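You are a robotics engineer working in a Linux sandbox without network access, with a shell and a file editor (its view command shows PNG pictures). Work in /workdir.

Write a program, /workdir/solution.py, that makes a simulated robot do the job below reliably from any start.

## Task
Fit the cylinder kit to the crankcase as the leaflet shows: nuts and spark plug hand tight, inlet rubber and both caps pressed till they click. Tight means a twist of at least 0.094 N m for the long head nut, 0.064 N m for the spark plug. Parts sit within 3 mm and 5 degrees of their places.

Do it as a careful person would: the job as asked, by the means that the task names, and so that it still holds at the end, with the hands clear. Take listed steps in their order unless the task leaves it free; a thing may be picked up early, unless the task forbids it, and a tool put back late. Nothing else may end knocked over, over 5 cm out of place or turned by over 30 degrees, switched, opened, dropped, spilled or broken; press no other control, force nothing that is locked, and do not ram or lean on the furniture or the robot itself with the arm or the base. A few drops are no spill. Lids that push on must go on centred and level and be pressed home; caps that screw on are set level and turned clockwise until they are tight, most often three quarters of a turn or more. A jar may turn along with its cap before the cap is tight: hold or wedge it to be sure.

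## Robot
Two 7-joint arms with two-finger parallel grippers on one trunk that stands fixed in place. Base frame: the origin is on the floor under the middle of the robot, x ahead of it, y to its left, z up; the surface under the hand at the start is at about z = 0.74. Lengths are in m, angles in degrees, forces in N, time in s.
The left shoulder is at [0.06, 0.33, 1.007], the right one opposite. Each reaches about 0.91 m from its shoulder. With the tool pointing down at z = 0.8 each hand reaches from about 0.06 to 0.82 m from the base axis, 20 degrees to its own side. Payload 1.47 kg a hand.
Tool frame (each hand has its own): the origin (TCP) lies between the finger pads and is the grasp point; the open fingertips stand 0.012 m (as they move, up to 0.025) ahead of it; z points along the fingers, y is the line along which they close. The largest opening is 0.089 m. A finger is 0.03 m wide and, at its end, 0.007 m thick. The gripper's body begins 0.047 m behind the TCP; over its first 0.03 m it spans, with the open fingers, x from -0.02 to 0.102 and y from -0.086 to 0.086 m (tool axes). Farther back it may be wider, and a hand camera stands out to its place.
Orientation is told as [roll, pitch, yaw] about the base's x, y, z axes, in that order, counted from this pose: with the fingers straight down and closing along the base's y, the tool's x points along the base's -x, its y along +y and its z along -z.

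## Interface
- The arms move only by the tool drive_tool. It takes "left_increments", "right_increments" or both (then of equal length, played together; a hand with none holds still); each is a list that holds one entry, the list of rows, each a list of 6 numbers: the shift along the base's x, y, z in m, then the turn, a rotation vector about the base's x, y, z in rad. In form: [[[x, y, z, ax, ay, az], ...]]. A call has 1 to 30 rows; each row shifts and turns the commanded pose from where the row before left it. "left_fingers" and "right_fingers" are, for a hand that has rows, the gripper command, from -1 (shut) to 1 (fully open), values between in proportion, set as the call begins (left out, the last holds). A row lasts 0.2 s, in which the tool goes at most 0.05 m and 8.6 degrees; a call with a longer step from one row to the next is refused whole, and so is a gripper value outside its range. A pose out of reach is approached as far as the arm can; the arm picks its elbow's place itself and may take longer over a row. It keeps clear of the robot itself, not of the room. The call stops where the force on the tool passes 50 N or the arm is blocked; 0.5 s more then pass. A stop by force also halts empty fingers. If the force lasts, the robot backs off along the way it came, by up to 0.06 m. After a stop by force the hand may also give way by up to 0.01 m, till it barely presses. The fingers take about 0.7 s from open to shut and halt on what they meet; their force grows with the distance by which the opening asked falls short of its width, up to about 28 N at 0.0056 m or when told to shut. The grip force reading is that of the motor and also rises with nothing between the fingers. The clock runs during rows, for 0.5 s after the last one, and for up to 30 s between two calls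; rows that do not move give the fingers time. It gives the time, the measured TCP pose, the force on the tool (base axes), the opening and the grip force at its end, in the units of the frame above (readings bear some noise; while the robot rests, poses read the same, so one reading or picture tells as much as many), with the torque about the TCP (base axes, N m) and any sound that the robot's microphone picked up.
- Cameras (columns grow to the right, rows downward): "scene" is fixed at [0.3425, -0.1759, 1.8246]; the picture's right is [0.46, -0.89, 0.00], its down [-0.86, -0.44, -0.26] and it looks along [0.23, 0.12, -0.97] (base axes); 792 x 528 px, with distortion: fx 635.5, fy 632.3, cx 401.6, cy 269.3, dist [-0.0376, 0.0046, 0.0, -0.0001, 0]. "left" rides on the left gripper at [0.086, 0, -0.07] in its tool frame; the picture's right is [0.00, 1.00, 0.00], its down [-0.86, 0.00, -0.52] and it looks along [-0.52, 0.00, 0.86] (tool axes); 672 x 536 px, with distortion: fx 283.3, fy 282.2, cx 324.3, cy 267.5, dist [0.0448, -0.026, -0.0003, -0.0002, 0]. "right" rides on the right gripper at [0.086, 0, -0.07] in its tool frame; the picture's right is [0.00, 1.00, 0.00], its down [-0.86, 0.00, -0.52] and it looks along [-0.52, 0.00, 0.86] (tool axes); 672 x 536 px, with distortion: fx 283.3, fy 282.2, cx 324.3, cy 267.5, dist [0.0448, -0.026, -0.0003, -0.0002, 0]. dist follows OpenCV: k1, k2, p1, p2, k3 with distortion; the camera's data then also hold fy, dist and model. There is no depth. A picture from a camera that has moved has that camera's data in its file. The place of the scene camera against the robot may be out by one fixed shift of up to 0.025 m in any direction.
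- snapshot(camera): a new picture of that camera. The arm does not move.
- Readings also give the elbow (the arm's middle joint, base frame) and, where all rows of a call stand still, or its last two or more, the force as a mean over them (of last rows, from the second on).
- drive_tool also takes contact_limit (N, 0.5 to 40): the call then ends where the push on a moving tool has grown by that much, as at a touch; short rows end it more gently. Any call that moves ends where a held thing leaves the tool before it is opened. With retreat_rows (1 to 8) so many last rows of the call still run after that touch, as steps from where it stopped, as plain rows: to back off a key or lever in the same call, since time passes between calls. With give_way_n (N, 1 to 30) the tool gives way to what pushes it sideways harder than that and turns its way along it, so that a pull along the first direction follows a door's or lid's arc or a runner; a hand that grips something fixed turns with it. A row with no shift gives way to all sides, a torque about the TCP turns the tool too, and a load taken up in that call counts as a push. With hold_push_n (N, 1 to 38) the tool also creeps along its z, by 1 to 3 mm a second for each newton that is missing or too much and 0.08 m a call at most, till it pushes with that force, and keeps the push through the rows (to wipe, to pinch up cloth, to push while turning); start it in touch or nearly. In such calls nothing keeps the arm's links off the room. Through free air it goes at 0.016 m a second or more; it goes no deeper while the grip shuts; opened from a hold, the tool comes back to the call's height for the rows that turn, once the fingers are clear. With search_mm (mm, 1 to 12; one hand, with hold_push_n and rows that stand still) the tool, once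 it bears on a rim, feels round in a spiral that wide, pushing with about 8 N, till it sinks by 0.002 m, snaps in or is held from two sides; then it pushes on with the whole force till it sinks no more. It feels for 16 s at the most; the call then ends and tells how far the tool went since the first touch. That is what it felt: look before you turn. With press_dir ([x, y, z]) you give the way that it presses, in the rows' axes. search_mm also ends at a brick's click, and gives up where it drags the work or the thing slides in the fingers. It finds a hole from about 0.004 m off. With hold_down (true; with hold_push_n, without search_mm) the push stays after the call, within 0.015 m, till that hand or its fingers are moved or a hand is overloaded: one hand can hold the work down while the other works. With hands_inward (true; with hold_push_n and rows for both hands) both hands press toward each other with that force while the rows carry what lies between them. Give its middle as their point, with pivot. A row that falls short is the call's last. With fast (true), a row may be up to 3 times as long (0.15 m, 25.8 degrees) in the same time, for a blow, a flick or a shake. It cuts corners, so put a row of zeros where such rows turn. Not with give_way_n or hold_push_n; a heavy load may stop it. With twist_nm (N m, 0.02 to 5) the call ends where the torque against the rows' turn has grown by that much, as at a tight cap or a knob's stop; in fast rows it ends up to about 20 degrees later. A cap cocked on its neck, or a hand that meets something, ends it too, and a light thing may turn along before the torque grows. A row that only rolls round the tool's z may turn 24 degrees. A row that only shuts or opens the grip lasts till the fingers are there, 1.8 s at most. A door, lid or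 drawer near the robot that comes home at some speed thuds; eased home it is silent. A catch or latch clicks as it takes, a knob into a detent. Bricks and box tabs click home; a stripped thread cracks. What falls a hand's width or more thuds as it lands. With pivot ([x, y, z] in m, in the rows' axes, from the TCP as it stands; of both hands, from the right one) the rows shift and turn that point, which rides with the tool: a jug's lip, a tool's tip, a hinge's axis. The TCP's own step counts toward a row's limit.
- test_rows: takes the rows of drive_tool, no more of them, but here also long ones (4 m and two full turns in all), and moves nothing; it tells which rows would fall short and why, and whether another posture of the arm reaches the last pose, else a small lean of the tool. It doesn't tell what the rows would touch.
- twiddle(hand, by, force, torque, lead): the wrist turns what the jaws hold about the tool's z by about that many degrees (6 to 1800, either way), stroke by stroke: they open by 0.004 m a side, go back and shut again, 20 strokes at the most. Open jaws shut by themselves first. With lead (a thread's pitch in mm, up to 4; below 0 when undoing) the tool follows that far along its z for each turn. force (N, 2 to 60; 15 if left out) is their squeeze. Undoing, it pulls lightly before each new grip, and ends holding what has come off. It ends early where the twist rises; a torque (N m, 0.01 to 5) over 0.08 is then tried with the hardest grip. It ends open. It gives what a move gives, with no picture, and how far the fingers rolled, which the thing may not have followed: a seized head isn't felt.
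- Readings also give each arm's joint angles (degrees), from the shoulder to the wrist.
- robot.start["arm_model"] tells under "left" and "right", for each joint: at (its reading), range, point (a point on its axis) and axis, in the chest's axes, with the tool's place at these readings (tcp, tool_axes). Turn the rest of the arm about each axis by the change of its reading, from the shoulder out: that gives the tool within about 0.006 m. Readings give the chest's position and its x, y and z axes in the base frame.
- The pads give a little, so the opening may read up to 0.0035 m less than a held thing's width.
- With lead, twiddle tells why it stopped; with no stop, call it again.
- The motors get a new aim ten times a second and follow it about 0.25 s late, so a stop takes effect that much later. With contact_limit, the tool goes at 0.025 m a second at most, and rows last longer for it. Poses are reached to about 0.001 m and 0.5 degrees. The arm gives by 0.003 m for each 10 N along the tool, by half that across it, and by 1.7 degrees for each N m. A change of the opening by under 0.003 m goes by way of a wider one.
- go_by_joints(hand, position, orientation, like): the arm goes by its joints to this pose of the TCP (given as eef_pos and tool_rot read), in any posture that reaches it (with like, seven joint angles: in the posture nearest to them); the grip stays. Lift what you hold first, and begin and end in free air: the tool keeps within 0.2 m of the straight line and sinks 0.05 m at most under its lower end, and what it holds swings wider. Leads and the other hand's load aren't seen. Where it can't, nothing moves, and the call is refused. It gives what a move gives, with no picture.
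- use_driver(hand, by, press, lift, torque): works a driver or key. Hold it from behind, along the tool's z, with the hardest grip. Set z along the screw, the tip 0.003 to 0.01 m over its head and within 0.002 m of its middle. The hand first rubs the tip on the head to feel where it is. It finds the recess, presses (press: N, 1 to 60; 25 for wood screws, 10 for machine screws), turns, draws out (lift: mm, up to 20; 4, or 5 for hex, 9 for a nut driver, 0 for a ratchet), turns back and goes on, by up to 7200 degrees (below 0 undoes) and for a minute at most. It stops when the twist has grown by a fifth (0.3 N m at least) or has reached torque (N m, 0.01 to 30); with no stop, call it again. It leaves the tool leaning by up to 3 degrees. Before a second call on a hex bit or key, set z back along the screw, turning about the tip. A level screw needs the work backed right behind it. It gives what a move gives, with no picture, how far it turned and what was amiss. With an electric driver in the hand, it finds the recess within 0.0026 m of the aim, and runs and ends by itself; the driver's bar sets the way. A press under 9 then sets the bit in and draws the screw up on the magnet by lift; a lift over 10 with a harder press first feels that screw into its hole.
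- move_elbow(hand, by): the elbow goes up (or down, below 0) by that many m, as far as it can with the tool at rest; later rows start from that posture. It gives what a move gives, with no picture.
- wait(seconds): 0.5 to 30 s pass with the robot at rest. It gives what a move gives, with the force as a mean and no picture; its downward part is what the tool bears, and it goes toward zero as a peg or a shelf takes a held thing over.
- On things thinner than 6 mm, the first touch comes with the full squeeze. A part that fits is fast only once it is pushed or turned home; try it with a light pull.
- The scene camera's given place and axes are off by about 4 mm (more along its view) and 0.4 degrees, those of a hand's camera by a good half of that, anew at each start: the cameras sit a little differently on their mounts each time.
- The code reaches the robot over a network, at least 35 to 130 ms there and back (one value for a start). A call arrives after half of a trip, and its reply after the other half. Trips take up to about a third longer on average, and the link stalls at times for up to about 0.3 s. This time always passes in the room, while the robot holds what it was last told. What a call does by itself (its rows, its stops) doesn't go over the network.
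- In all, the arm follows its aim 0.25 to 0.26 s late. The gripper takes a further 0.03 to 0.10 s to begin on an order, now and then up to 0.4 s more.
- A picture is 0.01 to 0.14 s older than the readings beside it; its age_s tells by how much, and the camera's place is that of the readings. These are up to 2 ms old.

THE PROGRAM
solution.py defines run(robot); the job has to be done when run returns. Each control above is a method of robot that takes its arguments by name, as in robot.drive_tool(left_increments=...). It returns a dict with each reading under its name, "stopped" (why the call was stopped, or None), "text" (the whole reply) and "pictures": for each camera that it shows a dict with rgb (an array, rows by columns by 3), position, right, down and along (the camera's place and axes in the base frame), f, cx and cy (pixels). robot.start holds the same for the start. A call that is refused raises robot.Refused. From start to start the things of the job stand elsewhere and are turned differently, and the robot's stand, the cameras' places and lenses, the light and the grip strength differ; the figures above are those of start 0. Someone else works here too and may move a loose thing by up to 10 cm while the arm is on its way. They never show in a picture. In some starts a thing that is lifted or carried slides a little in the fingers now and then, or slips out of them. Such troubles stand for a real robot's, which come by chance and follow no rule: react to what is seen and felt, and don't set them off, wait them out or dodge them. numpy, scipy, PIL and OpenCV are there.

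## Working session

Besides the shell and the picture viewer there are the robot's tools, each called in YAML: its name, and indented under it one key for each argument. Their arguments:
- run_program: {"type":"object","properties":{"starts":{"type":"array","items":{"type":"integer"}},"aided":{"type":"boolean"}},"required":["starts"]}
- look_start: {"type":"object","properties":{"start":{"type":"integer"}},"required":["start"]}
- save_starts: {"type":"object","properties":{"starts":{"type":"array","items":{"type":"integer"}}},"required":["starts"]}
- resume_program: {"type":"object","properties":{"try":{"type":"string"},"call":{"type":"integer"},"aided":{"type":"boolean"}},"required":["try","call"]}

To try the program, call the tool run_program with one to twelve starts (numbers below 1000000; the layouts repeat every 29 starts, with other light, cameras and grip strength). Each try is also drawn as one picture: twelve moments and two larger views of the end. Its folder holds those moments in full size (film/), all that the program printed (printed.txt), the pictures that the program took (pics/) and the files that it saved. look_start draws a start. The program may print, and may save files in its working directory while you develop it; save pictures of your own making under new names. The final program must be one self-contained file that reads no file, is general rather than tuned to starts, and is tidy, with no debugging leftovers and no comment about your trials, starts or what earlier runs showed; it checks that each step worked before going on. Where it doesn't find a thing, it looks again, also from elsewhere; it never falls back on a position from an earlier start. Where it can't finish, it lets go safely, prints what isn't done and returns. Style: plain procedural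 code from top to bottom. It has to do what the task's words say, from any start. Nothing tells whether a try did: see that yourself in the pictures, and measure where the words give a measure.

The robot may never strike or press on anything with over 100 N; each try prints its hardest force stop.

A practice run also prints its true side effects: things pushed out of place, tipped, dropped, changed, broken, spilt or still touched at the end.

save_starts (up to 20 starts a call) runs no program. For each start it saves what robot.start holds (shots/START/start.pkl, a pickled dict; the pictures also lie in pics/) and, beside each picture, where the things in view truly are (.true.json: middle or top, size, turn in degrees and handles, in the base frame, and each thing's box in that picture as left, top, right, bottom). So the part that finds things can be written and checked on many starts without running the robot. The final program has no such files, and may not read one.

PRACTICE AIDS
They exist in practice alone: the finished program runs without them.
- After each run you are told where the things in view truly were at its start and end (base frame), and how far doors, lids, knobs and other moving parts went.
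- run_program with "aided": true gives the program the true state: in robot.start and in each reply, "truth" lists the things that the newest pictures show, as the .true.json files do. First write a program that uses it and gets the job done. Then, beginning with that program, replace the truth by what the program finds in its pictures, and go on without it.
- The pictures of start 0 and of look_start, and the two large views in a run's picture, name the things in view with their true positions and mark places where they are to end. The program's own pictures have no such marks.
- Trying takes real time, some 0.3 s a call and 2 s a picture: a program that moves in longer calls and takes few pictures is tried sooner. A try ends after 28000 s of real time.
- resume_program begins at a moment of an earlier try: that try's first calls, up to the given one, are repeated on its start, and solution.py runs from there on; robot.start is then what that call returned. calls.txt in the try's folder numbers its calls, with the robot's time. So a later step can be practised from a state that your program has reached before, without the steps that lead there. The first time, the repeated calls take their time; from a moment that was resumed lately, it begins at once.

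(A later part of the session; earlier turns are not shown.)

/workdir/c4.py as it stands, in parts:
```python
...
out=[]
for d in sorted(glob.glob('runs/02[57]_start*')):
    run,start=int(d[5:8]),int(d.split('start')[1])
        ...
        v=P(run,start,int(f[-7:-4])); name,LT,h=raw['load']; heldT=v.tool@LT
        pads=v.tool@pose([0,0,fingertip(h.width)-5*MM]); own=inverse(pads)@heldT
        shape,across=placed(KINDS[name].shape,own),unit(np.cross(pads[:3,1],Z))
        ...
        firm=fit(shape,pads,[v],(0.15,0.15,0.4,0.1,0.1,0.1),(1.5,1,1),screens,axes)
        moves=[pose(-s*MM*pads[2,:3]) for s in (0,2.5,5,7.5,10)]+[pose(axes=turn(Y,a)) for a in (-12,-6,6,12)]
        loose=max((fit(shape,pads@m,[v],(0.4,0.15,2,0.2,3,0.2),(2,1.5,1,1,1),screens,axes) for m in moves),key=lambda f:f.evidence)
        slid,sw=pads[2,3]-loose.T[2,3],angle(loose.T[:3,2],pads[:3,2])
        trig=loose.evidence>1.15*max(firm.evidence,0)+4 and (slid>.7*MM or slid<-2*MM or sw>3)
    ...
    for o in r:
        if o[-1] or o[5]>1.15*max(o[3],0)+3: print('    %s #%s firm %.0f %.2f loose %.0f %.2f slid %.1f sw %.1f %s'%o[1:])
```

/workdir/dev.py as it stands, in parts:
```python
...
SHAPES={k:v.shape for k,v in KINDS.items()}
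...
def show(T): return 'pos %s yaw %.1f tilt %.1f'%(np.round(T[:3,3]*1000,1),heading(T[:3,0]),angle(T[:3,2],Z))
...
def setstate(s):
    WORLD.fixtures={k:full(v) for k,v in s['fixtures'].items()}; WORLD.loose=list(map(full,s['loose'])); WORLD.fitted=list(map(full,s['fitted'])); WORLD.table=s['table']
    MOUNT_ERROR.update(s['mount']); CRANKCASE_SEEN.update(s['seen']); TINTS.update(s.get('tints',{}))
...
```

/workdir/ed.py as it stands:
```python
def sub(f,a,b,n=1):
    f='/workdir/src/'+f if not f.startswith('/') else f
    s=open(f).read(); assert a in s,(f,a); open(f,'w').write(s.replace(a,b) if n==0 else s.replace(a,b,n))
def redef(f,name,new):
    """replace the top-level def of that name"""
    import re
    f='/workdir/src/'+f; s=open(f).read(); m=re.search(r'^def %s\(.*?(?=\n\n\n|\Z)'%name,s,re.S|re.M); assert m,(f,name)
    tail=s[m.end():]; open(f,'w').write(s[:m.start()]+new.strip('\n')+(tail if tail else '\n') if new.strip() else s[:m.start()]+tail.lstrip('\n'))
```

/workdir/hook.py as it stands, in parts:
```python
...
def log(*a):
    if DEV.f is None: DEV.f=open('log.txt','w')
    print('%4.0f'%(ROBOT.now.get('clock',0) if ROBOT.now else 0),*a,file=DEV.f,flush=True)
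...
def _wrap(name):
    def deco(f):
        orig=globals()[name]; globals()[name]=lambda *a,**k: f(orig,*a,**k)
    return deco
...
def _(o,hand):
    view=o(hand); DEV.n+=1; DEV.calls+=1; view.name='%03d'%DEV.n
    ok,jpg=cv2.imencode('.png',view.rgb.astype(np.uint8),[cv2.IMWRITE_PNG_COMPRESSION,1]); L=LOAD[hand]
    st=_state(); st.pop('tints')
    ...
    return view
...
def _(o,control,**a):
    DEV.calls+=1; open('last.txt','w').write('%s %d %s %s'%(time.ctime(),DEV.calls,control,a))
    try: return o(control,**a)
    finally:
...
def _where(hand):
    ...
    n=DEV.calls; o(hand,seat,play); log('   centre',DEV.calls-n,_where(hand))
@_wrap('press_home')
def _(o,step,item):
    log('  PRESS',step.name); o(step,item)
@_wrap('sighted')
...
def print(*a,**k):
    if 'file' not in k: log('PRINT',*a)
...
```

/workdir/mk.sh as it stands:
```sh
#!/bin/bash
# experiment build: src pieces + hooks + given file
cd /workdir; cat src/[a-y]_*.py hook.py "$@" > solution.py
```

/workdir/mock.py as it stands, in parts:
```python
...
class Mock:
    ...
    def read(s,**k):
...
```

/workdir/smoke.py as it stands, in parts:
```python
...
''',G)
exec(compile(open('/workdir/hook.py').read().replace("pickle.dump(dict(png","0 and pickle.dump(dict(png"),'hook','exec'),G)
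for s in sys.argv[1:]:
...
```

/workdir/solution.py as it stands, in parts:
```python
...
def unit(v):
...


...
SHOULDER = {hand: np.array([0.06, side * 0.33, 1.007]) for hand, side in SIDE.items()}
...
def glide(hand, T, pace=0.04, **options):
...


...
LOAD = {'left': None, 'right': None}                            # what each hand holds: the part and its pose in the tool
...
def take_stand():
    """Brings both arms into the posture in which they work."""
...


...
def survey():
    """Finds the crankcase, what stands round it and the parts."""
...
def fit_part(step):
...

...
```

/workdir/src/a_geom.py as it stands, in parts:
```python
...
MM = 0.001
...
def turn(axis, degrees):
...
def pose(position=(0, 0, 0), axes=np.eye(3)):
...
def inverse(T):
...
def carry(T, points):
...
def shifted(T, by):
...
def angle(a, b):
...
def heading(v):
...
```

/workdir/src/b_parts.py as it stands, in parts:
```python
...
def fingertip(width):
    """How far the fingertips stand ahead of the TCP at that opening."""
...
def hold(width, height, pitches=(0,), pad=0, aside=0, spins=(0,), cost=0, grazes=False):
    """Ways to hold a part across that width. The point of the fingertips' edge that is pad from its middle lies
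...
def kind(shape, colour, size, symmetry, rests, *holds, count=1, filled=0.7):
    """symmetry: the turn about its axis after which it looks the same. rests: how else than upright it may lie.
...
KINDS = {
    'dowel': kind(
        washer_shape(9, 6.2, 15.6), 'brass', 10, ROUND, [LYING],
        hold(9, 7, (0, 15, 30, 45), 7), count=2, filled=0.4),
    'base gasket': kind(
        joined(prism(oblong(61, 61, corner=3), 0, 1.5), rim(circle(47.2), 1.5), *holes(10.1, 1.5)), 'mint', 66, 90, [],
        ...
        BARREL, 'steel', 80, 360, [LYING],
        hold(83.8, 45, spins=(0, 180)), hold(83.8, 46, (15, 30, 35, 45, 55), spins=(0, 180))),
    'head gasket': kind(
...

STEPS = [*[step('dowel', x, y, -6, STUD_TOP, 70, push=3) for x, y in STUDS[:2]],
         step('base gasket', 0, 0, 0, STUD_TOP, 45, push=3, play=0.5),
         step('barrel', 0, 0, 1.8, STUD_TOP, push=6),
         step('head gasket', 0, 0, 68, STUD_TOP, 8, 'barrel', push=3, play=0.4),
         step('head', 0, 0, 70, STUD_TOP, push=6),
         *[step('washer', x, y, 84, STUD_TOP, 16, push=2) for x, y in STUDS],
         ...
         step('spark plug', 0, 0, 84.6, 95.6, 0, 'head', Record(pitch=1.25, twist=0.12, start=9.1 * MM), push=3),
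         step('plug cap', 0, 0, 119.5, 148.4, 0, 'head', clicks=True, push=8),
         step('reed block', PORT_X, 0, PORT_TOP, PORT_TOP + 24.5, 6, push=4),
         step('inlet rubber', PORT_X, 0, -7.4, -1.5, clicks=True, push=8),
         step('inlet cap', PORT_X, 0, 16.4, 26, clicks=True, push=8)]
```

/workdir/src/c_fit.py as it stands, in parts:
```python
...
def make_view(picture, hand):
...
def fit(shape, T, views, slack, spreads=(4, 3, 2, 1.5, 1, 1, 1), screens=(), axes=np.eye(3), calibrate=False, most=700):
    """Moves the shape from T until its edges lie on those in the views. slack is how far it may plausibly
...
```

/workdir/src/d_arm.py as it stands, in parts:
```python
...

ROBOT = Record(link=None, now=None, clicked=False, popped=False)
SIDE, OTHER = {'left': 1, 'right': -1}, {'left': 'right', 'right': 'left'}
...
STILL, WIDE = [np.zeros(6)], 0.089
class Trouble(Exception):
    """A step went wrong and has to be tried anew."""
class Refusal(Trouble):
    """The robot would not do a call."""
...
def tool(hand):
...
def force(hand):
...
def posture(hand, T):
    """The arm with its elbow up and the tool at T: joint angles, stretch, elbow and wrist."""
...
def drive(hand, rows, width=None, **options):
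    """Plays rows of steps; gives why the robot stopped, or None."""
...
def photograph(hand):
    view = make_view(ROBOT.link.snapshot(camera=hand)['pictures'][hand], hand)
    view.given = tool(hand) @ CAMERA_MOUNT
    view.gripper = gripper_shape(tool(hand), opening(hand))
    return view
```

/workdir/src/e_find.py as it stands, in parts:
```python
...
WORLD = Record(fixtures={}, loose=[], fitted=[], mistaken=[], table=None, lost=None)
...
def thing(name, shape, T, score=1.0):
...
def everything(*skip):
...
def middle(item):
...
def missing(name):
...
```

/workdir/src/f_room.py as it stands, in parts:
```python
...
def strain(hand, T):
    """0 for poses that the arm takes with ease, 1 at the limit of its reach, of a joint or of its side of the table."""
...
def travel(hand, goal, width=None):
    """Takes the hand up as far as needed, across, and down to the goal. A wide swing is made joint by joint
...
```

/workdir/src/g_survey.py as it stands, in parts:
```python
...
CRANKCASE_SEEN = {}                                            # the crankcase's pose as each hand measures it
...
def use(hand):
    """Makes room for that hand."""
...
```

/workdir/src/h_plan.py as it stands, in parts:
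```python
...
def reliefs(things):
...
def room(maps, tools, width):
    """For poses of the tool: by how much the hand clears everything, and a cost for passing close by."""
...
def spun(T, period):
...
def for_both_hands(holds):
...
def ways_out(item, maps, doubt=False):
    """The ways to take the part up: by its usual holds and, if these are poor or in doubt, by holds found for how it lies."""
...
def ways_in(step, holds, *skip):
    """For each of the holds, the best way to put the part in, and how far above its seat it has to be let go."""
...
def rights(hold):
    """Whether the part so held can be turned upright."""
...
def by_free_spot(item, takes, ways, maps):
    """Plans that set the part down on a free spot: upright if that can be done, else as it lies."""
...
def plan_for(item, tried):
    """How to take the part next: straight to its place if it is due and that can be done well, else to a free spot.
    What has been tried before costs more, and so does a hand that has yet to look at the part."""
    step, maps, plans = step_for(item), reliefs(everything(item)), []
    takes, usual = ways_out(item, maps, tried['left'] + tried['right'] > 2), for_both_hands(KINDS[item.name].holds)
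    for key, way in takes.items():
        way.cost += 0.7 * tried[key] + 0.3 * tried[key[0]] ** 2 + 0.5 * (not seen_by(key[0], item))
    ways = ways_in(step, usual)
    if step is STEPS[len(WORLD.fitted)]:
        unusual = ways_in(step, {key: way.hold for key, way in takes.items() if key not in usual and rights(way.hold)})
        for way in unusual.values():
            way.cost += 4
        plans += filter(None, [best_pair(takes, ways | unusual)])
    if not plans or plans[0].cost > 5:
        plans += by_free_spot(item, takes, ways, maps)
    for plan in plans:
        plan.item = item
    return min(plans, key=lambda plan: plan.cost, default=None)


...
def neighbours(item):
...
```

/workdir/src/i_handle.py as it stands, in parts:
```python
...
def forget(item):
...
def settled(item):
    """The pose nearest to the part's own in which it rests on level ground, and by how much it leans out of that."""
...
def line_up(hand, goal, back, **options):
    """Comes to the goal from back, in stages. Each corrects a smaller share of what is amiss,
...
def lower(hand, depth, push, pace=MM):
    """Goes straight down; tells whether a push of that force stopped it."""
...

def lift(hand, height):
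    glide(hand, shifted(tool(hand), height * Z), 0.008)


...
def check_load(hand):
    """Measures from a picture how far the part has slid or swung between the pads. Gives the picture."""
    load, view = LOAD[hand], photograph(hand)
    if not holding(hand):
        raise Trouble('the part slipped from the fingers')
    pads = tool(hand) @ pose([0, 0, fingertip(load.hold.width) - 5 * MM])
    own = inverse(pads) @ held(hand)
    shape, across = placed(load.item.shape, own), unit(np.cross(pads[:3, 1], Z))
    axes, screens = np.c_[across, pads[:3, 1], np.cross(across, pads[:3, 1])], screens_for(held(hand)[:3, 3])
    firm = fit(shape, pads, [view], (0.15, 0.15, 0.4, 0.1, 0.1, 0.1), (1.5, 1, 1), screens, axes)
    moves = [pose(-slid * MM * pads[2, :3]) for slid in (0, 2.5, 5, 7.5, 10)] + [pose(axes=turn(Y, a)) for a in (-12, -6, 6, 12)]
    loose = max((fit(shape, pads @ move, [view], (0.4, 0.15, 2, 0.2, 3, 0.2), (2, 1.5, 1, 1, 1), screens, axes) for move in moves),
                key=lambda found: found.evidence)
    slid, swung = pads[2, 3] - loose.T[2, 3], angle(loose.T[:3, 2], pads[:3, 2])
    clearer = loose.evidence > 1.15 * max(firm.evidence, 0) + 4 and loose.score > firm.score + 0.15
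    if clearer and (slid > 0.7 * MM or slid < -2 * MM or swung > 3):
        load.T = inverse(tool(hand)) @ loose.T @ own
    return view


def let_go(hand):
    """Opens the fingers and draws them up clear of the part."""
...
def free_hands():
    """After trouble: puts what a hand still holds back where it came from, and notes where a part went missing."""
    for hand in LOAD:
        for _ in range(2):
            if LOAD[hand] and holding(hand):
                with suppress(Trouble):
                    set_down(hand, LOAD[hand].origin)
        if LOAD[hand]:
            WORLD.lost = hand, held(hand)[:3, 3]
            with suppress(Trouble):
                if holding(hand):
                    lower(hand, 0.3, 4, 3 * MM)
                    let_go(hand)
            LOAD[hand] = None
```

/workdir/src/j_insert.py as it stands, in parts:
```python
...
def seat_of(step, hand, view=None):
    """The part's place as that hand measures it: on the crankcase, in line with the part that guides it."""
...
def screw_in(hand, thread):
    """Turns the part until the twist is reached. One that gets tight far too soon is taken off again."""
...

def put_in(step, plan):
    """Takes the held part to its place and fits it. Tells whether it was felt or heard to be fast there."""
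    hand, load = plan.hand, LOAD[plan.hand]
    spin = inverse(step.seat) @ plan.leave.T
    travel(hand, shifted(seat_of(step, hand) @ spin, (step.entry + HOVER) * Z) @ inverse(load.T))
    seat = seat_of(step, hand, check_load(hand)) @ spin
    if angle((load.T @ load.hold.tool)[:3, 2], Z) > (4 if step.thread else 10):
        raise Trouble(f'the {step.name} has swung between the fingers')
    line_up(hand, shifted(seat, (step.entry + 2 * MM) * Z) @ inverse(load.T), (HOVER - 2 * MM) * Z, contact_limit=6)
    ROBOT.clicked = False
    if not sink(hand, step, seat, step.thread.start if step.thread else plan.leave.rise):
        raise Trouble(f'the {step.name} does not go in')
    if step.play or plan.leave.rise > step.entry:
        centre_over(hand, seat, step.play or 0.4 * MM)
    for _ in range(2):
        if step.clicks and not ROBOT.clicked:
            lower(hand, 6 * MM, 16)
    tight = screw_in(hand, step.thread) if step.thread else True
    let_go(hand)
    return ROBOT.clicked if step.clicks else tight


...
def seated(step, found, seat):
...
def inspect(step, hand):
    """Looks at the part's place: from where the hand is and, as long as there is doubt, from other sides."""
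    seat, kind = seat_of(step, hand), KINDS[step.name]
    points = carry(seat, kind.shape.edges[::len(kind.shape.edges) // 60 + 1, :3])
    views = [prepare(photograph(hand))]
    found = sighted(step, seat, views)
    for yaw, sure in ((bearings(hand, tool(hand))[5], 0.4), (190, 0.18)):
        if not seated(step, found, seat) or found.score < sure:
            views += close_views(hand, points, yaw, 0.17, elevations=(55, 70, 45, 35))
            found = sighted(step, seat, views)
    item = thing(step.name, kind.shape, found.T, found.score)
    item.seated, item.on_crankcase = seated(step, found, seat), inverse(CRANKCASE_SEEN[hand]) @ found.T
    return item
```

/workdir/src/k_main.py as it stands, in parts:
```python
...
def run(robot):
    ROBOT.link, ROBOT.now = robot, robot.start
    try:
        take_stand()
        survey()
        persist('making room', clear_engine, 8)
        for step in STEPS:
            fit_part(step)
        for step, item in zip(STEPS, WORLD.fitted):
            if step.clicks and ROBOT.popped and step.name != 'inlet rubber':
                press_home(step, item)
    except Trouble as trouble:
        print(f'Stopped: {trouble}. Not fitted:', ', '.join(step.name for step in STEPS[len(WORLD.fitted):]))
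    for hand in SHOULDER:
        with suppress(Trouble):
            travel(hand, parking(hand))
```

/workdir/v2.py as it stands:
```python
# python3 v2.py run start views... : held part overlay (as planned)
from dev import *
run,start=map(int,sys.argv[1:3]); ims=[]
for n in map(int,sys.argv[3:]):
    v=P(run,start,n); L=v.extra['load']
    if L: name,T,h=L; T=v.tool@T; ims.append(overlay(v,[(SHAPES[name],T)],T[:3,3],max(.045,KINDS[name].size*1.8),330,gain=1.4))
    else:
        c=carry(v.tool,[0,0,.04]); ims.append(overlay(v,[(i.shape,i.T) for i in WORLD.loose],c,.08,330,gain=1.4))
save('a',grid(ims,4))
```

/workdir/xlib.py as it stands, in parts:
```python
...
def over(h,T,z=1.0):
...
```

View /workdir/v/a.png

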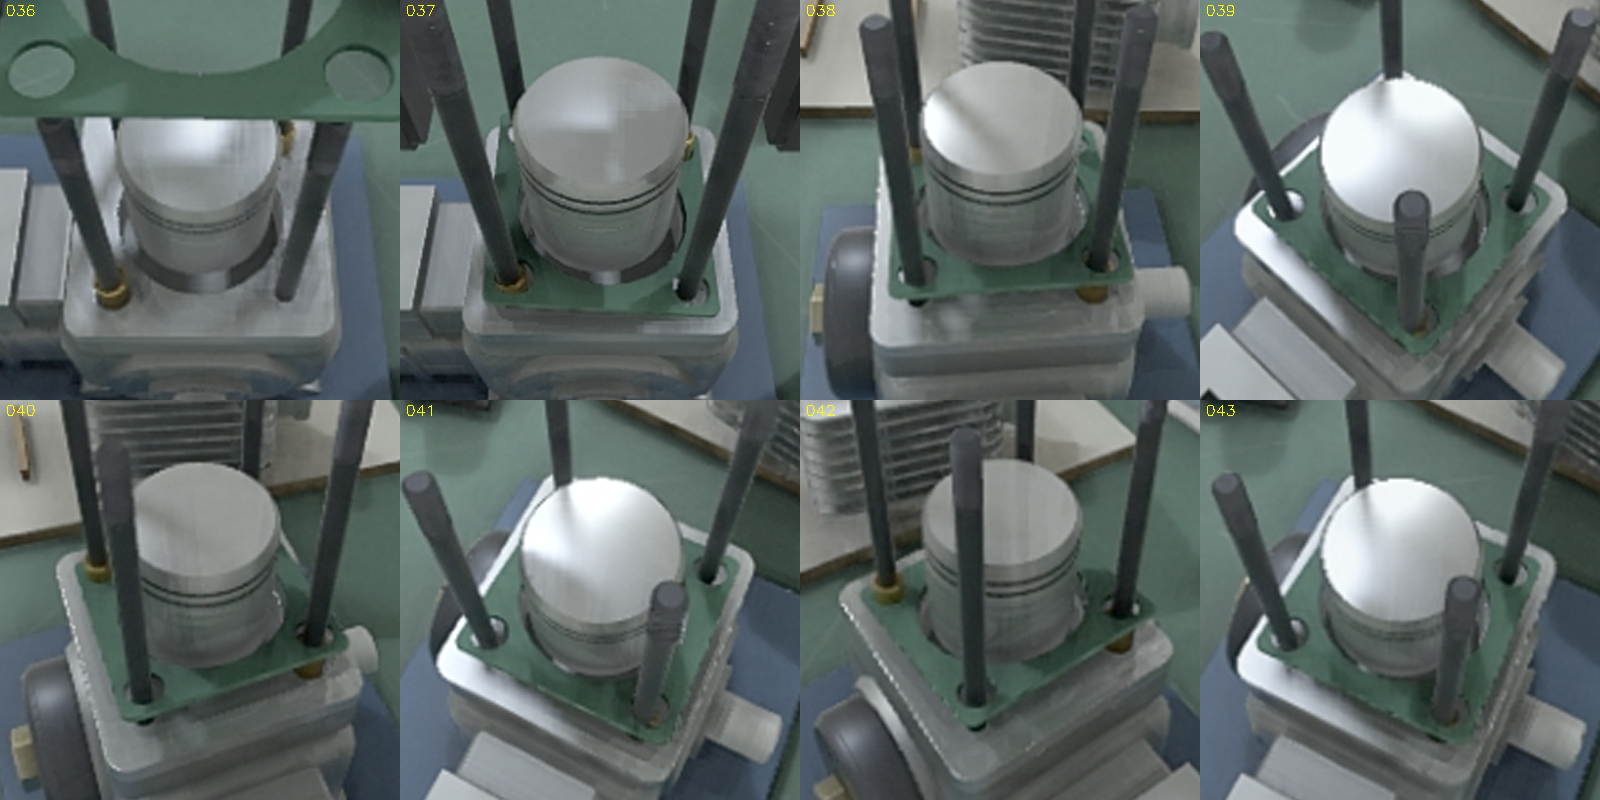

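```bash
cd /workdir && export OMP_NUM_THREADS=1 OPENBLAS_NUM_THREADS=1; cat p1.py; cat > p5.py <<'E'
from dev import *
def load(n):
    Wd,M=pickle.load(open(f'w/{n}.pkl','rb')); WORLD.fixtures={k:thing(k,SHAPES[k],v.T) for k,v in Wd.fixtures.items()}; WORLD.table=Wd.table; WORLD.fitted=[]
    WORLD.loose=[thing(i.name,KINDS[i.name].shape,i.T,i.score) for i in Wd.loose]
    CRANKCASE_SEEN.update(left=WORLD.fixtures['crankcase'].T,right=WORLD.fixtures['crankcase'].T)
def upto(k):
    for s in STEPS[len(WORLD.fitted):k]:
        for it in [i for i in WORLD.loose if i.name==s.name][:1]: forget(it)
        t=thing(s.name,KINDS[s.name].shape,WORLD.fixtures['crankcase'].T@s.seat); t.on_crankcase=s.seat; WORLD.fitted.append(t)
if __name__=='__main__':
    load(87); upto(2); maps=reliefs(everything()); C=WORLD.fixtures['crankcase'].T
    for pitch in (25,30,35,40,45):
        print(pitch,end=': ')
        for aside in (0,6,12):
            for h in hold(61,-2.5,[pitch],11,aside):
                tools=C@spun(STEPS[2].seat,90)@h.tool; print(aside,(1-room(maps,tools,h.width)[0]*1000).round().astype(int),end=' ')
        print()
E
python3 p5.py
```

```text
# planner dry run on w/N.pkl
from dev import *
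def load(s):
    Wd,M=pickle.load(open(f'w/{s}.pkl','rb')); WORLD.fixtures,WORLD.table,WORLD.fitted=Wd.fixtures,Wd.table,[]
    WORLD.loose=[thing(i.name,KINDS[i.name].shape,i.T) for i in Wd.loose]
    for n,i in enumerate(WORLD.loose):
        T,lean=settled(i)
        if lean<(7 if KINDS[i.name].size<.03 else 2.5): WORLD.loose[n]=thing(i.name,i.shape,T)
def tilt(T,h): return angle((T@h.tool)[:3,2],-Z)
def do(p):
    forget(p.item); h=p.hold
    o='%s%.1f'%(p.hand[0].upper(),p.cost)+('*' if type(p.key[1]) is tuple else '')+('/%.0f,%.0f'%(tilt(p.take.T,h),tilt(p.leave.T,h)) if max(tilt(p.take.T,h),tilt(p.leave.T,h))>9 else '')
    if p.direct: return o+('^%.0f'%(p.leave.rise*1e3) if p.leave.rise>0 else '')
    WORLD.loose.append(thing(p.item.name,p.item.shape,p.leave.T)); return o+'>'
if __name__=='__main__':
  for s in map(int,sys.argv[1:]):
    load(s); t=time.time(); out=[]
    for hop in range(4):
        p=best_plan(filter(shut_in,WORLD.loose),Counter())
        if not p: break
        out.append('EARLY[%s]%s'%(p.item.name,do(p)))
    for st in STEPS:
        k=KINDS[st.name]; o=st.name.split()[-1][:3]+':'
        for hop in range(5):
            items=[i for i in WORLD.loose if i.name==st.name]; p=best_plan(items,Counter())
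            if not p:
                p=best_plan([b for i in items for b in in_the_way(i)],Counter())
                if p: o+='[%s]'%p.item.name
            if not p:
                o+='FAIL' if items else '-'; forget(items[0] if items else None); break
            o+=do(p)
            if p.direct: break
        else: forget(next(i for i in WORLD.loose if i.name==st.name))
        WORLD.fitted.append(thing(st.name,k.shape,WORLD.fixtures['crankcase'].T@st.seat)); out+=[o] if '>' in o or not p or p.cost>4 else []
    print(s,'%.0fs'%(time.time()-t),' '.join(out),flush=True)
25: 0 [61 61 61 61] 0 [61 61 61 61] 6 [61 61 61 61] 6 [61 61 61 61] 12 [58 58 58 58] 12 [58 58 58 58] 
30: 0 [63 63 63 63] 0 [63 63 63 63] 6 [59 59 59 59] 6 [59 59 59 59] 12 [56 56 56 56] 12 [56 56 56 56] 
35: 0 [65 65 65 65] 0 [65 65 65 65] 6 [61 61 61 61] 6 [61 61 61 61] 12 [57 57 57 57] 12 [57 57 57 57] 
40: 0 [63 63 63 63] 0 [63 63 63 63] 6 [58 58 58 58] 6 [58 58 58 58] 12 [54 54 54 54] 12 [54 54 54 54] 
45: 0 [66 66 66 66] 0 [66 66 66 66] 6 [60 60 60 60] 6 [60 60 60 60] 12 [50 55 50 55] 12 [50 55 50 55] 
```

```bash
cd /workdir && export OMP_NUM_THREADS=1 OPENBLAS_NUM_THREADS=1; cat > t4.py <<'E'
from dev import *
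setstate(pickle.load(open('runs/031_start122/state03.pk','rb')))
item=[i for i in WORLD.loose if i.name=='barrel'][0]; item=thing(item.name,item.shape,settled(item)[0]); WORLD.loose=[i for i in WORLD.loose if i.name!='barrel']+[item]
maps=reliefs(everything(item)); takes=ways_out(item,maps)
for k,w in sorted(takes.items(),key=lambda kw:kw[1].cost)[:40]:
    h=w.hold; tip=carry(h.tool,[0,0,fingertip(h.width)])
    if rights(h): print(k,'%.1f'%w.cost,'tilt upright %.0f'%angle(h.tool[:3,2],-Z),'tip',(tip*1000).round(),'z',h.tool[:3,2].round(2),'w %.0f'%(h.width*1000))
ways=ways_in(STEPS[3],for_both_hands(KINDS['barrel'].holds))
for p in sorted(by_free_spot(item,takes,ways,maps),key=lambda p:p.cost)[:5]: print(p.key,p.cost,show(p.leave.T))
E
python3 t4.py; python3 v2.py 31 122 43 48 53 54
```

```text
('left', (270, 35)) 2.2 tilt upright 55 tip [-27.   0.  16.] z [ 0.82  0.   -0.57] w 84
('left', (90, 0)) 13.989366972375763 pos [545.5  75.3 784.8] yaw 80.9 tilt 90.0
('left', (90, 0)) 13.989366972375763 pos [581.2 121.3 784.8] yaw -144.1 tilt 90.0
('left', (90, 0)) 13.989366972375763 pos [566.5 128.7 784.8] yaw -99.1 tilt 90.0
('left', (270, 0)) 13.989366972375763 pos [509.5 -88.7 784.8] yaw 80.9 tilt 90.0
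('left', (270, 0)) 13.989366972375763 pos [546.8 -85.7 784.8] yaw 140.9 tilt 90.0
```

View /workdir/v/a.png

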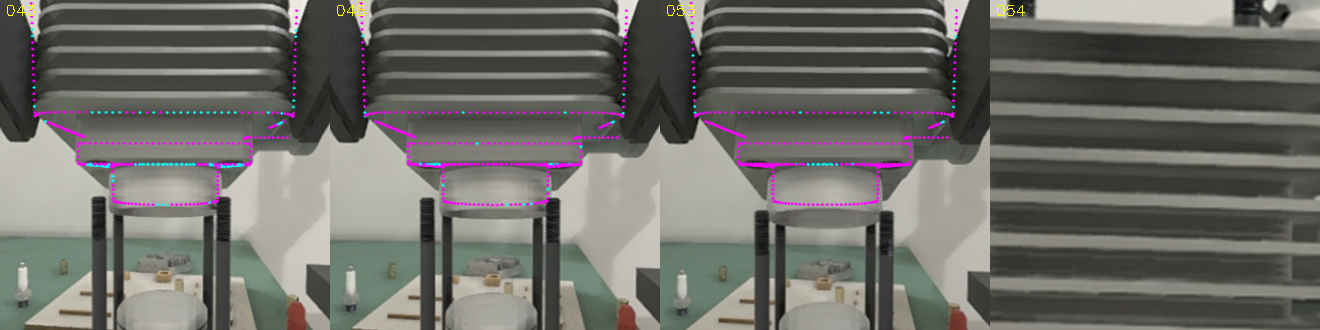

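```bash
cd /workdir && export OMP_NUM_THREADS=1 OPENBLAS_NUM_THREADS=1; cat runs/0[23]*/log.txt | grep -o "heard: [a-z, ]*" | sort | uniq -c; rm -rf src_bak3; cp -r src src_bak3; python3 - <<'E'
from ed import *
sub('d_arm.py',"ROBOT = Record(link=None, now=None, clicked=False, popped=False)","ROBOT = Record(link=None, now=None, clicks=0)                  # clicks: how many parts were heard to snap home and not to pop out")
redef('d_arm.py','call','''
def listen(reply):
    heard = reply['text'].partition('heard:')[2].split('\\n')[0]
    ROBOT.clicks += heard.count('snap') + heard.count('click') - heard.count('pop')
    return reply


def call(control, **arguments):
    try:
        ROBOT.now = listen(getattr(ROBOT.link, control)(**arguments))
    except ROBOT.link.Refused as reason:
        raise Refusal(reason) from None
    if 'left the tool' in (ROBOT.now['stopped'] or ''):
        raise Trouble('the part slipped from the fingers')
    return ROBOT.now
''')
sub('d_arm.py',"make_view(ROBOT.link.snapshot(camera=hand)['pictures']","make_view(listen(ROBOT.link.snapshot(camera=hand))['pictures']")
redef('b_parts.py','step','''
def step(name, x, y, seat, entry, drop=0, guide=None, thread=None, clicks=0, push=5, play=0, proud=0):
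    """Where a part goes on the crankcase. entry: the height of the part at which it may first touch.
    drop: how far it may be left to slide home. guide: the part that it must be in line with, if not the crankcase.
    thread: pitch, twist and the height at which it takes. clicks: how many parts have clicked once it has.
    push: the force with which it is put in. play: how far aside it may be when it is let go, if nothing guides it yet.
    proud: how high it may stay out of the fingers' reach between the studs, for the barrel to press it home."""
    return Record(name=name, seat=pose(np.array([x, y, seat]) * MM), entry=(entry - seat) * MM, drop=drop * MM,
                  guide=guide, thread=thread, clicks=clicks, push=push, play=play * MM, proud=proud * MM)
''')
sub('b_parts.py',"STUD_TOP, 70, push=3)","STUD_TOP, 70, push=3, proud=7)")
sub('b_parts.py',"45, push=3, play=0.5)","45, push=3, play=0.5, proud=14)")
sub('b_parts.py',"'head', clicks=True, push=8)","'head', clicks=1, push=8)")
sub('b_parts.py',"-1.5, clicks=True, push=8)","-1.5, clicks=2, push=5)")
sub('b_parts.py',"26, clicks=True, push=8)","26, clicks=3, push=3)")
sub('i_handle.py',"def lift(hand, height):",'''def bear_down(hand, push):
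    """Presses straight down with that force. The hand gives way sideways, so that it levers nothing over."""
    drive(hand, 8 * STILL, hold_push_n=push, press_dir=[0, 0, -1], give_way_n=1)


def lift(hand, height):''')
sub('j_insert.py',"    ROBOT.clicked = False\n","")
sub('j_insert.py',"""    for _ in range(2):
        if step.clicks and not ROBOT.clicked:
            lower(hand, 6 * MM, 16)
    tight = screw_in(hand, step.thread) if step.thread else True
    let_go(hand)
    return ROBOT.clicked if step.clicks else tight
""","""    fast = screw_in(hand, step.thread) if step.thread else click_home(hand, step.clicks, (6, 9, 12, 14, 17))
    let_go(hand)
    return fast
""")
sub('j_insert.py',"def put_in(step, plan):",'''def click_home(hand, clicks, pushes):
    """Presses harder and harder until so many parts have clicked, or the fingers slide. Tells whether they have."""
    start = tool(hand)[2, 3]
    for push in pushes:
        if ROBOT.clicks < clicks and tool(hand)[2, 3] > start - 8 * MM:
            bear_down(hand, push)
    return ROBOT.clicks >= clicks


def put_in(step, plan):''')
redef('j_insert.py','press_home','''
def press_home(step, item, clicks):
    """Presses the part from above with shut fingers until so many parts have clicked."""
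    top = np.vstack(item.shape.corners)[:, 2].max() / MM
    presses = hold(0, top) + hold(0, top, (12, 20, 30, 40), 15)
    ways = ways_in(step, for_both_hands(presses), item)
    if not ways:
        raise Trouble(f'the {step.name} cannot be pressed from above')
    hand, i = min(ways, key=lambda key: ways[key].cost)
    touch = seat_of(step, hand) @ inverse(step.seat) @ ways[hand, i].T @ presses[i].tool
    use(hand)
    travel(hand, shifted(touch, 0.025 * Z), 0)
    line_up(hand, shifted(touch, 6 * MM * Z), 0.019 * Z, contact_limit=4)
    lower(hand, 8 * MM, 3)
    click_home(hand, clicks, (6, 10, 14, 18, 22, 26))
    lift(hand, 0.025)
''')
sub('j_insert.py',"""    item.seated, item.on_crankcase = seated(step, found, seat), inverse(CRANKCASE_SEEN[hand]) @ found.T
""","""    item.seated = seated(step, found, seat) or found.score > 0.3 and 0 < found.T[2, 3] - seat[2, 3] < step.proud
    item.on_crankcase = inverse(CRANKCASE_SEEN[hand]) @ found.T
""")
redef('k_main.py','confirm','''
def press_all():
    """Presses again on the fitted parts that click, as long as a click is missing. Tells whether none is."""
    tops = {tuple(step.seat[:2, 3]): (step, item) for step, item in zip(STEPS, WORLD.fitted) if step.clicks}
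    clicks = max([step.clicks for step, _ in tops.values()], default=0)
    for step, item in reversed(tops.values()):
        if ROBOT.clicks < clicks:
            with suppress(Trouble):
                press_home(step, item, clicks)
    return ROBOT.clicks >= clicks


def confirm(step, hand, fast):
    """Tells whether the part is home. One that is at its place but not home counts as loose again."""
    item = inspect(step, hand)
    if item.seated and (fast or not step.thread and item.score > 0.3):
        WORLD.fitted.append(item)
        if step.clicks:
            press_all()
        return True
    if item.score > 0.25:
        WORLD.loose.append(item)
    else:
        WORLD.lost = hand, item.T[:3, 3]
    return False
''')
sub('k_main.py',"""        for step, item in zip(STEPS, WORLD.fitted):
            if step.clicks and ROBOT.popped and step.name != 'inlet rubber':
                press_home(step, item)
""","""        if not press_all():
            print('Not done: the inlet rubber or a cap was not heard to click.')
""")
sub('/workdir/hook.py',"def _(o,step,item):\n    log('  PRESS',step.name); o(step,item)","def _(o,step,item,n):\n    log('  PRESS',step.name,ROBOT.clicks,n)\n    try: o(step,item,n)\n    except Trouble as t: log('  PRESS FAILED',t); raise\n@_wrap('bear_down')\ndef _(o,hand,push):\n    z=tool(hand)[2,3]; o(hand,push); log('   bear',push,'dz %.1f'%((tool(hand)[2,3]-z)*1000),_where(hand) or force(hand),'clicks',ROBOT.clicks)")
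E
cat > t5.py <<'E'
from p5 import *
for n in range(29):
    load(n); out=[]
    for k in (15,17,18):
        upto(k+1); item=WORLD.fitted[k]; top=np.vstack(item.shape.corners)[:,2].max()/MM
        presses=hold(0,top)+hold(0,top,(12,20,30,40),15); ways=ways_in(STEPS[k],for_both_hands(presses),item)
        key=min(ways,key=lambda k:ways[k].cost,default=None); out.append('%s%d %.1f'%(key[0][0],key[1],ways[key].cost) if key else 'NONE')
    print(n,out,end='; ')
E
time python3 t5.py
```

```text
      5 heard: pop
     38 heard: snap
      3 heard: snap, pop
      4 heard: thud
      1 heard: thud, thud
0 ['l0 0.0', 'l0 0.2', 'l0 0.2']; 1 ['l0 0.0', 'l0 0.0', 'l0 0.0']; 2 ['l0 0.0', 'l0 0.0', 'l0 0.0']; 3 ['l0 0.0', 'l0 0.0', 'l0 0.0']; 4 ['l0 0.0', 'l3 0.5', 'l3 0.5']; 5 ['l0 0.0', 'l0 0.0', 'l0 0.0']; 6 ['l0 0.0', 'l0 0.0', 'l0 0.0']; 7 ['l0 0.2', 'l0 0.0', 'l0 0.0']; 8 ['l0 0.0', 'r0 0.1', 'r0 0.1']; 9 ['l0 0.0', 'l0 0.6', 'l0 0.6']; 10 ['l0 0.0', 'l0 0.0', 'l0 0.0']; 11 ['l0 0.0', 'l0 0.0', 'l0 0.0']; 12 ['l0 0.0', 'l0 0.0', 'l0 0.0']; 13 ['l0 0.0', 'l0 0.0', 'l0 0.0']; 14 ['l0 0.0', 'l0 0.0', 'l0 0.0']; 15 ['r2 0.3', 'r3 0.5', 'r3 0.5']; 16 ['l0 0.0', 'l0 0.0', 'l0 0.0']; 17 ['l0 0.0', 'l0 0.2', 'l0 0.2']; 18 ['l0 0.0', 'l0 0.0', 'l0 0.0']; 19 ['l2 0.3', 'r0 0.3', 'r0 0.3']; 20 ['l0 0.0', 'l0 0.0', 'l0 0.0']; 21 ['l0 0.0', 'l3 0.5', 'l3 0.5']; 22 ['l0 0.0', 'l0 0.0', 'l0 0.0']; 23 ['l0 0.1', 'l0 0.0', 'l0 0.0']; 24 ['l0 0.0', 'l0 0.0', 'l0 0.0']; 25 ['l0 0.0', 'r0 0.1', 'r0 0.1']; 26 ['l0 0.0', 'l0 0.0', 'l0 0.0']; 27 ['l0 0.0', 'l0 0.0', 'l0 0.0']; 28 ['l0 0.0', 'r0 0.0', 'r0 0.0']; 
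real	0m9.532s
user	0m8.767s
sys	0m0.323s
```

```bash
cd /workdir && export OMP_NUM_THREADS=1 OPENBLAS_NUM_THREADS=1; python3 - <<'E'
from ed import *
sub('b_parts.py',"hold(83.8, 45, spins=(0, 180)), hold(83.8, 46, (15, 30, 35, 45, 55), spins=(0, 180))),",
 "hold(83.8, 45, spins=(0, 180)), hold(83.8, 46, (15, 30), spins=(0, 180)),\n        hold(83.8, 42, (35, 45, 55), 0, 12, (0, 180))),")
sub('j_insert.py',"""    item = thing(step.name, kind.shape, found.T, found.score)
    item.seated = seated(step, found, seat) or found.score > 0.3 and 0 < found.T[2, 3] - seat[2, 3] < step.proud
    item.on_crankcase = inverse(CRANKCASE_SEEN[hand]) @ found.T
""","""    home = seated(step, found, seat) or found.score > 0.3 and 0 < found.T[2, 3] - seat[2, 3] < step.proud
    T = pose([*found.T[:2, 3], seat[2, 3]], turn(Z, heading(found.T[:3, 0]))) if home else found.T
    item = thing(step.name, kind.shape, T, found.score)
    item.seated, item.on_crankcase = home, inverse(CRANKCASE_SEEN[hand]) @ T
""")
sub('i_handle.py',"""    pads = tool(hand) @ pose([0, 0, fingertip(load.hold.width) - 5 * MM])
""","""    nearest, tip = carry(load.T, np.vstack(load.item.shape.corners))[:, 2].min(), fingertip(load.hold.width)
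    pads = tool(hand) @ pose([0, 0, max((nearest + tip) / 2, tip - 0.018)])
""")
sub('i_handle.py',"""    moves = [pose(-slid * MM * pads[2, :3]) for slid in (0, 2.5, 5, 7.5, 10)] + [pose(axes=turn(Y, a)) for a in (-12, -6, 6, 12)]
""","""    moves = [pose(-slid * MM * pads[2, :3]) for slid in (0, 2.5, 5, 7.5, 10)]
    moves += [pose(axes=turn(Y, swung)) for swung in (-18, -12, -6, 6, 12, 18)]
""")
s=open('c4.py').read()
s=s.replace("pads=v.tool@pose([0,0,fingertip(h.width)-5*MM])","near,tip=carry(LT,np.vstack(KINDS[name].shape.corners))[:,2].min(),fingertip(h.width); pads=v.tool@pose([0,0,max((near+tip)/2,tip-.018)])").replace("(-12,-6,6,12)","(-18,-12,-6,6,12,18)").replace("+4 and","+4 and loose.score>firm.score+.15 and").replace("glob.glob('runs/02[57]_start*')","glob.glob('runs/02[57]_start*')+glob.glob('runs/031_start*')").replace("if o[-1] or o[5]>1.15*max(o[3],0)+3:","if o[-1] or (n=='barrel' and o[1]==122) or (o[5]>1.15*max(o[3],0)+4 and o[8]>3):")
open('c4.py','w').write(s)
E
python3 c4.py; python3 t4.py
```

```text
dowel 23 firm ev med 8 score med 0.38 min 0.00
    103 #036 firm 11 0.43 loose 21 0.26 slid 1.1 sw 6.9 False
    118 #029 firm 8 0.30 loose 18 0.18 slid 0.1 sw 14.0 False
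base gasket 12 firm ev med 109 score med 0.62 min 0.22
    108 #036 firm -3 0.22 loose 122 0.66 slid 2.5 sw 0.2 True
barrel 15 firm ev med 133 score med 0.64 min 0.07
    122 #043 firm 15 0.27 loose 29 0.14 slid 5.6 sw 1.9 False
    122 #044 firm -1 0.21 loose 104 0.46 slid 0.4 sw 3.9 True
    122 #048 firm -29 0.10 loose 29 0.28 slid -0.1 sw 10.1 True
    122 #049 firm -32 0.11 loose 100 0.45 slid -0.1 sw 7.1 True
    122 #053 firm -40 0.07 loose 14 0.22 slid 7.4 sw 2.7 False
head gasket 10 firm ev med 99 score med 0.64 min 0.58
head 10 firm ev med 211 score med 0.50 min 0.10
    66 #066 firm 53 0.14 loose 235 0.66 slid 5.4 sw 0.1 True
    103 #065 firm 31 0.10 loose 246 0.58 slid 4.3 sw 0.5 True
washer 42 firm ev med 17 score med 0.51 min 0.06
    66 #078 firm 7 0.34 loose 21 0.65 slid 1.7 sw 0.6 True
    101 #074 firm 3 0.21 loose 13 0.01 slid 0.9 sw 18.8 False
    101 #075 firm 7 0.31 loose 20 0.60 slid -0.6 sw 11.6 True
    101 #079 firm 1 0.19 loose 20 0.60 slid -0.9 sw 6.7 True
    101 #089 firm 12 0.45 loose 19 0.01 slid 0.8 sw 19.0 False
    122 #091 firm 7 0.30 loose 13 0.23 slid 0.4 sw 11.2 False
nut 48 firm ev med 10 score med 0.33 min 0.13
    102 #723 firm 13 0.41 loose 23 0.56 slid 1.1 sw 1.8 True
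    108 #122 firm 2 0.13 loose 9 0.32 slid 2.8 sw 1.2 True
spark plug 12 firm ev med 41 score med 0.42 min 0.36
plug cap 10 firm ev med 42 score med 0.63 min 0.47
reed block 10 firm ev med 49 score med 0.51 min 0.45
inlet rubber 11 firm ev med 62 score med 0.45 min 0.38
    100 #175 firm 42 0.38 loose 65 0.52 slid -0.2 sw 3.6 False
inlet cap 8 firm ev med 31 score med 0.48 min 0.31
    101 #149 firm 25 0.44 loose 36 0.52 slid 0.3 sw 4.7 False
('left', (270, 35)) 2.2 tilt upright 55 tip [-27.   0.  16.] z [ 0.82  0.   -0.57] w 84
('left', (90, 0)) 13.989366972375763 pos [545.5  75.3 784.8] yaw 80.9 tilt 90.0
('left', (90, 0)) 13.989366972375763 pos [581.2 121.3 784.8] yaw -144.1 tilt 90.0
('left', (90, 0)) 13.989366972375763 pos [566.5 128.7 784.8] yaw -99.1 tilt 90.0
('left', (270, 0)) 13.989366972375763 pos [509.5 -88.7 784.8] yaw 80.9 tilt 90.0
('left', (270, 0)) 13.989366972375763 pos [546.8 -85.7 784.8] yaw 140.9 tilt 90.0
```

```bash
cd /workdir && export OMP_NUM_THREADS=1 OPENBLAS_NUM_THREADS=1; cat > t6.py <<'E'
from dev import *
setstate(pickle.load(open('runs/031_start122/state03.pk','rb')))
item=[i for i in WORLD.loose if i.name=='barrel'][0]; item=thing(item.name,item.shape,settled(item)[0]); print(item.T.round(3))
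maps=reliefs(everything(item)); print(WORLD.table,[(i.name,middle(i).round(3)) for i in neighbours(item)])
for i,h in enumerate(KINDS['barrel'].holds):
    T=(item.T@h.tool)[None]
    if T[0,2,2]<-.3: print(i,'tilt %.0f'%angle(T[0,:3,2],-Z),'x',T[0,:3,0].round(2),'y_z %.2f'%T[0,2,1],'strain %.2f'%strain('left',T)[0],'clear %.1f'%(room(maps,T,h.width)[0][0]*1000), posture('left',T[0])[0].round(), posture('left',T[0])[1])
E
python3 t6.py
```

```text
[[ 0.    -1.     0.031  0.521]
 [ 0.     0.031  1.     0.473]
 [-1.    -0.     0.     0.787]
 [ 0.     0.     0.     1.   ]]
namespace(front=np.float64(0.24900000000000008), right=np.float64(-0.6969999999999998), left=np.float64(0.49700000000000133)) [('barrel', array([0.531, 0.499, 0.787]))]
4 tilt 60 x [-0.02 -0.5   0.87] y_z -0.00 strain 0.73 clear -67.6 [ -42.   53.    0.   78.   39.   97. -147.] 0.5752264680931094
9 tilt 60 x [ 0.02  0.5  -0.87] y_z 0.00 strain 0.00 clear -115.9 [-42.  53.   0.  78.  39.  97.  33.] 0.5752264680931094
10 tilt 55 x [-0.02 -0.57  0.82] y_z -0.00 strain 0.70 clear -46.2 [ -41.   47.    0.   84.   37.   92. -146.] 0.5595570681303396
12 tilt 45 x [-0.02 -0.71  0.71] y_z -0.00 strain 0.65 clear -33.7 [ -38.   40.    0.   92.   33.   82. -145.] 0.5345005533880998
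14 tilt 35 x [-0.03 -0.82  0.57] y_z -0.00 strain 0.55 clear -31.4 [ -34.   33.    0.  100.   29.   72. -142.] 0.5087332121248874
17 tilt 55 x [ 0.02  0.57 -0.82] y_z 0.00 strain 0.00 clear -92.2 [-41.  47.   0.  84.  37.  92.  34.] 0.5595570681303396
19 tilt 45 x [ 0.02  0.71 -0.71] y_z 0.00 strain 0.00 clear -70.8 [-38.  40.   0.  92.  33.  82.  35.] 0.5345005533880998
21 tilt 35 x [ 0.03  0.82 -0.57] y_z 0.00 strain 0.00 clear -49.0 [-34.  33.   0. 100.  29.  72.  38.] 0.5087332121248874
```

```bash
cd /workdir && export OMP_NUM_THREADS=1 OPENBLAS_NUM_THREADS=1; python3 - <<'E'
from ed import *
sub('h_plan.py',"""        unusual = ways_in(step, {key: way.hold for key, way in takes.items() if key not in usual and rights(way.hold)})
        for way in unusual.values():
            way.cost += 4
""","""        unusual = ways_in(step, {key: way.hold for key, way in takes.items() if key not in usual and rights(way.hold)})
        for way in unusual.values():
            way.cost += 4 if KINDS[item.name].size < 0.07 else 15      # a heavy part swings in a poor hold
""")
sub('i_handle.py',"""    moves = [pose(-slid * MM * pads[2, :3]) for slid in (0, 2.5, 5, 7.5, 10)]
    moves += [pose(axes=turn(Y, swung)) for swung in (-18, -12, -6, 6, 12, 18)]
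    loose = max((fit(shape, pads @ move, [view], (0.4, 0.15, 2, 0.2, 3, 0.2), (2, 1.5, 1, 1, 1), screens, axes) for move in moves),
                key=lambda found: found.evidence)
""","""    moves = [(slid, 0) for slid in (0, 2.5, 5, 7.5, 10)] + [(0, swung) for swung in (-20, -13, -6, 6, 13, 20)]
    loose = max((fit(shape, pads @ pose(-slid * MM * pads[2, :3], turn(Y, swung)), [view],
                     (0.4 + abs(swung) / 8, 0.15, 2, 0.2, 3, 0.2), (2 + abs(swung) / 6, 2, 1.5, 1, 1, 1), screens, axes)
                 for slid, swung in moves), key=lambda found: found.evidence)
""")
s=open('c4.py').read()
import re
a=s.index("        moves=["); b=s.index("        slid,sw=")
s=s[:a]+"""        moves = [(slid, 0) for slid in (0, 2.5, 5, 7.5, 10)] + [(0, swung) for swung in (-20, -13, -6, 6, 13, 20)]
        loose = max((fit(shape, pads @ pose(-slid * MM * pads[2, :3], turn(Y, swung)), [v],
                     (0.4 + abs(swung) / 8, 0.15, 2, 0.2, 3, 0.2), (2 + abs(swung) / 6, 2, 1.5, 1, 1, 1), screens, axes)
                 for slid, swung in moves), key=lambda found: found.evidence)
"""+s[b:]
open('c4.py','w').write(s)
E
python3 c4.py & python3 p1.py 93 6 35; wait
```

```text
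dowel 23 firm ev med 8 score med 0.38 min 0.00
    103 #036 firm 11 0.43 loose 21 0.26 slid 1.0 sw 6.9 False
    118 #029 firm 8 0.30 loose 19 0.14 slid -0.0 sw 14.5 False
base gasket 12 firm ev med 109 score med 0.62 min 0.22
    108 #036 firm -3 0.22 loose 123 0.67 slid 2.5 sw 0.2 True
barrel 15 firm ev med 133 score med 0.64 min 0.07
    122 #043 firm 15 0.27 loose 44 0.35 slid -1.0 sw 10.4 False
    122 #044 firm -1 0.21 loose 106 0.47 slid 0.4 sw 4.1 True
    122 #048 firm -29 0.10 loose 55 0.39 slid -0.8 sw 11.1 True
    122 #049 firm -32 0.11 loose 106 0.46 slid 0.0 sw 7.3 True
    122 #053 firm -40 0.07 loose 29 0.29 slid -1.3 sw 15.3 True
head gasket 10 firm ev med 99 score med 0.64 min 0.58
head 10 firm ev med 211 score med 0.50 min 0.10
    66 #066 firm 53 0.14 loose 235 0.66 slid 5.4 sw 0.1 True
    103 #065 firm 31 0.10 loose 246 0.58 slid 4.4 sw 0.5 True
washer 42 firm ev med 17 score med 0.51 min 0.06
    66 #078 firm 7 0.34 loose 21 0.65 slid 1.7 sw 0.6 True
    101 #074 firm 3 0.21 loose 12 0.07 slid 0.5 sw 17.2 False
    101 #075 firm 7 0.31 loose 20 0.60 slid -0.6 sw 11.9 True
    101 #079 firm 1 0.19 loose 20 0.60 slid -0.7 sw 6.5 True
    122 #091 firm 7 0.30 loose 12 0.34 slid -0.2 sw 6.4 False
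nut 48 firm ev med 10 score med 0.33 min 0.13
    102 #723 firm 13 0.41 loose 23 0.56 slid 1.1 sw 1.8 True
    102 #732 firm -0 0.17 loose 6 0.30 slid 0.3 sw 19.8 False
    108 #122 firm 2 0.13 loose 10 0.36 slid 2.1 sw 1.8 True
spark plug 12 firm ev med 41 score med 0.42 min 0.36
plug cap 10 firm ev med 42 score med 0.63 min 0.47
    118 #115 firm 30 0.49 loose 43 0.66 slid 1.1 sw 0.5 True
reed block 10 firm ev med 49 score med 0.51 min 0.45
inlet rubber 11 firm ev med 62 score med 0.45 min 0.38
    100 #175 firm 42 0.38 loose 65 0.53 slid 0.0 sw 3.6 False
inlet cap 8 firm ev med 31 score med 0.48 min 0.31
    101 #149 firm 25 0.44 loose 36 0.52 slid 0.1 sw 4.1 False
    103 #167 firm 27 0.46 loose 41 0.57 slid 0.8 sw 3.5 False
    121 #290 firm 13 0.31 loose 20 0.33 slid -0.5 sw 4.0 False
93 45s bar:L14.5*>L2.8/35,55
6 23s bar:L8.6*/35,54>L1.1 was:- was:- was:- was:-
35 49s bar:L14.5*>L2.8/35,55
```

```bash
cd /workdir && cat > x12.py <<'E'

# ---- experiment: provoked hung gasket, lying barrel, provoked pop
import random,os
STEPS[:]=STEPS[:4]+STEPS[16:]
STEPS[5].clicks,STEPS[6].clicks=1,2
R=random.Random(os.getpid())
@_wrap('centre_over')
def _(o,hand,seat,play):
    if LOAD[hand].item.name=='base gasket':
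        d=turn(Z,R.uniform(0,360))@X*1.3*MM; log('  OFFSET',d*1000); seat=shifted(seat,d)
    o(hand,seat,play)
@_wrap('let_go')
def _(o,h):
    if LOAD[h].item.name=='inlet cap' and ROBOT.clicks==2:
        out=unit((tool(h)[:3,3]-SHOULDER[h])*[1,1,0]); s=tool(h)
        for i in range(8):
            if ROBOT.clicks==2: drive(h,[np.r_[out*.9*MM,0,0,0]]+STILL)
        log('  provoked pop',ROBOT.clicks); glide(h,s,.002)
    o(h)
def run(robot):
    ROBOT.link,ROBOT.now=robot,robot.start
    take_stand(); survey()
    for step in STEPS: fit_part(step)
    log('END clicks',ROBOT.clicks,press_all())
E
./mk.sh x12.py && python3 -c "import ast;ast.parse(open('solution.py').read())"
```

```text
(no output)
```

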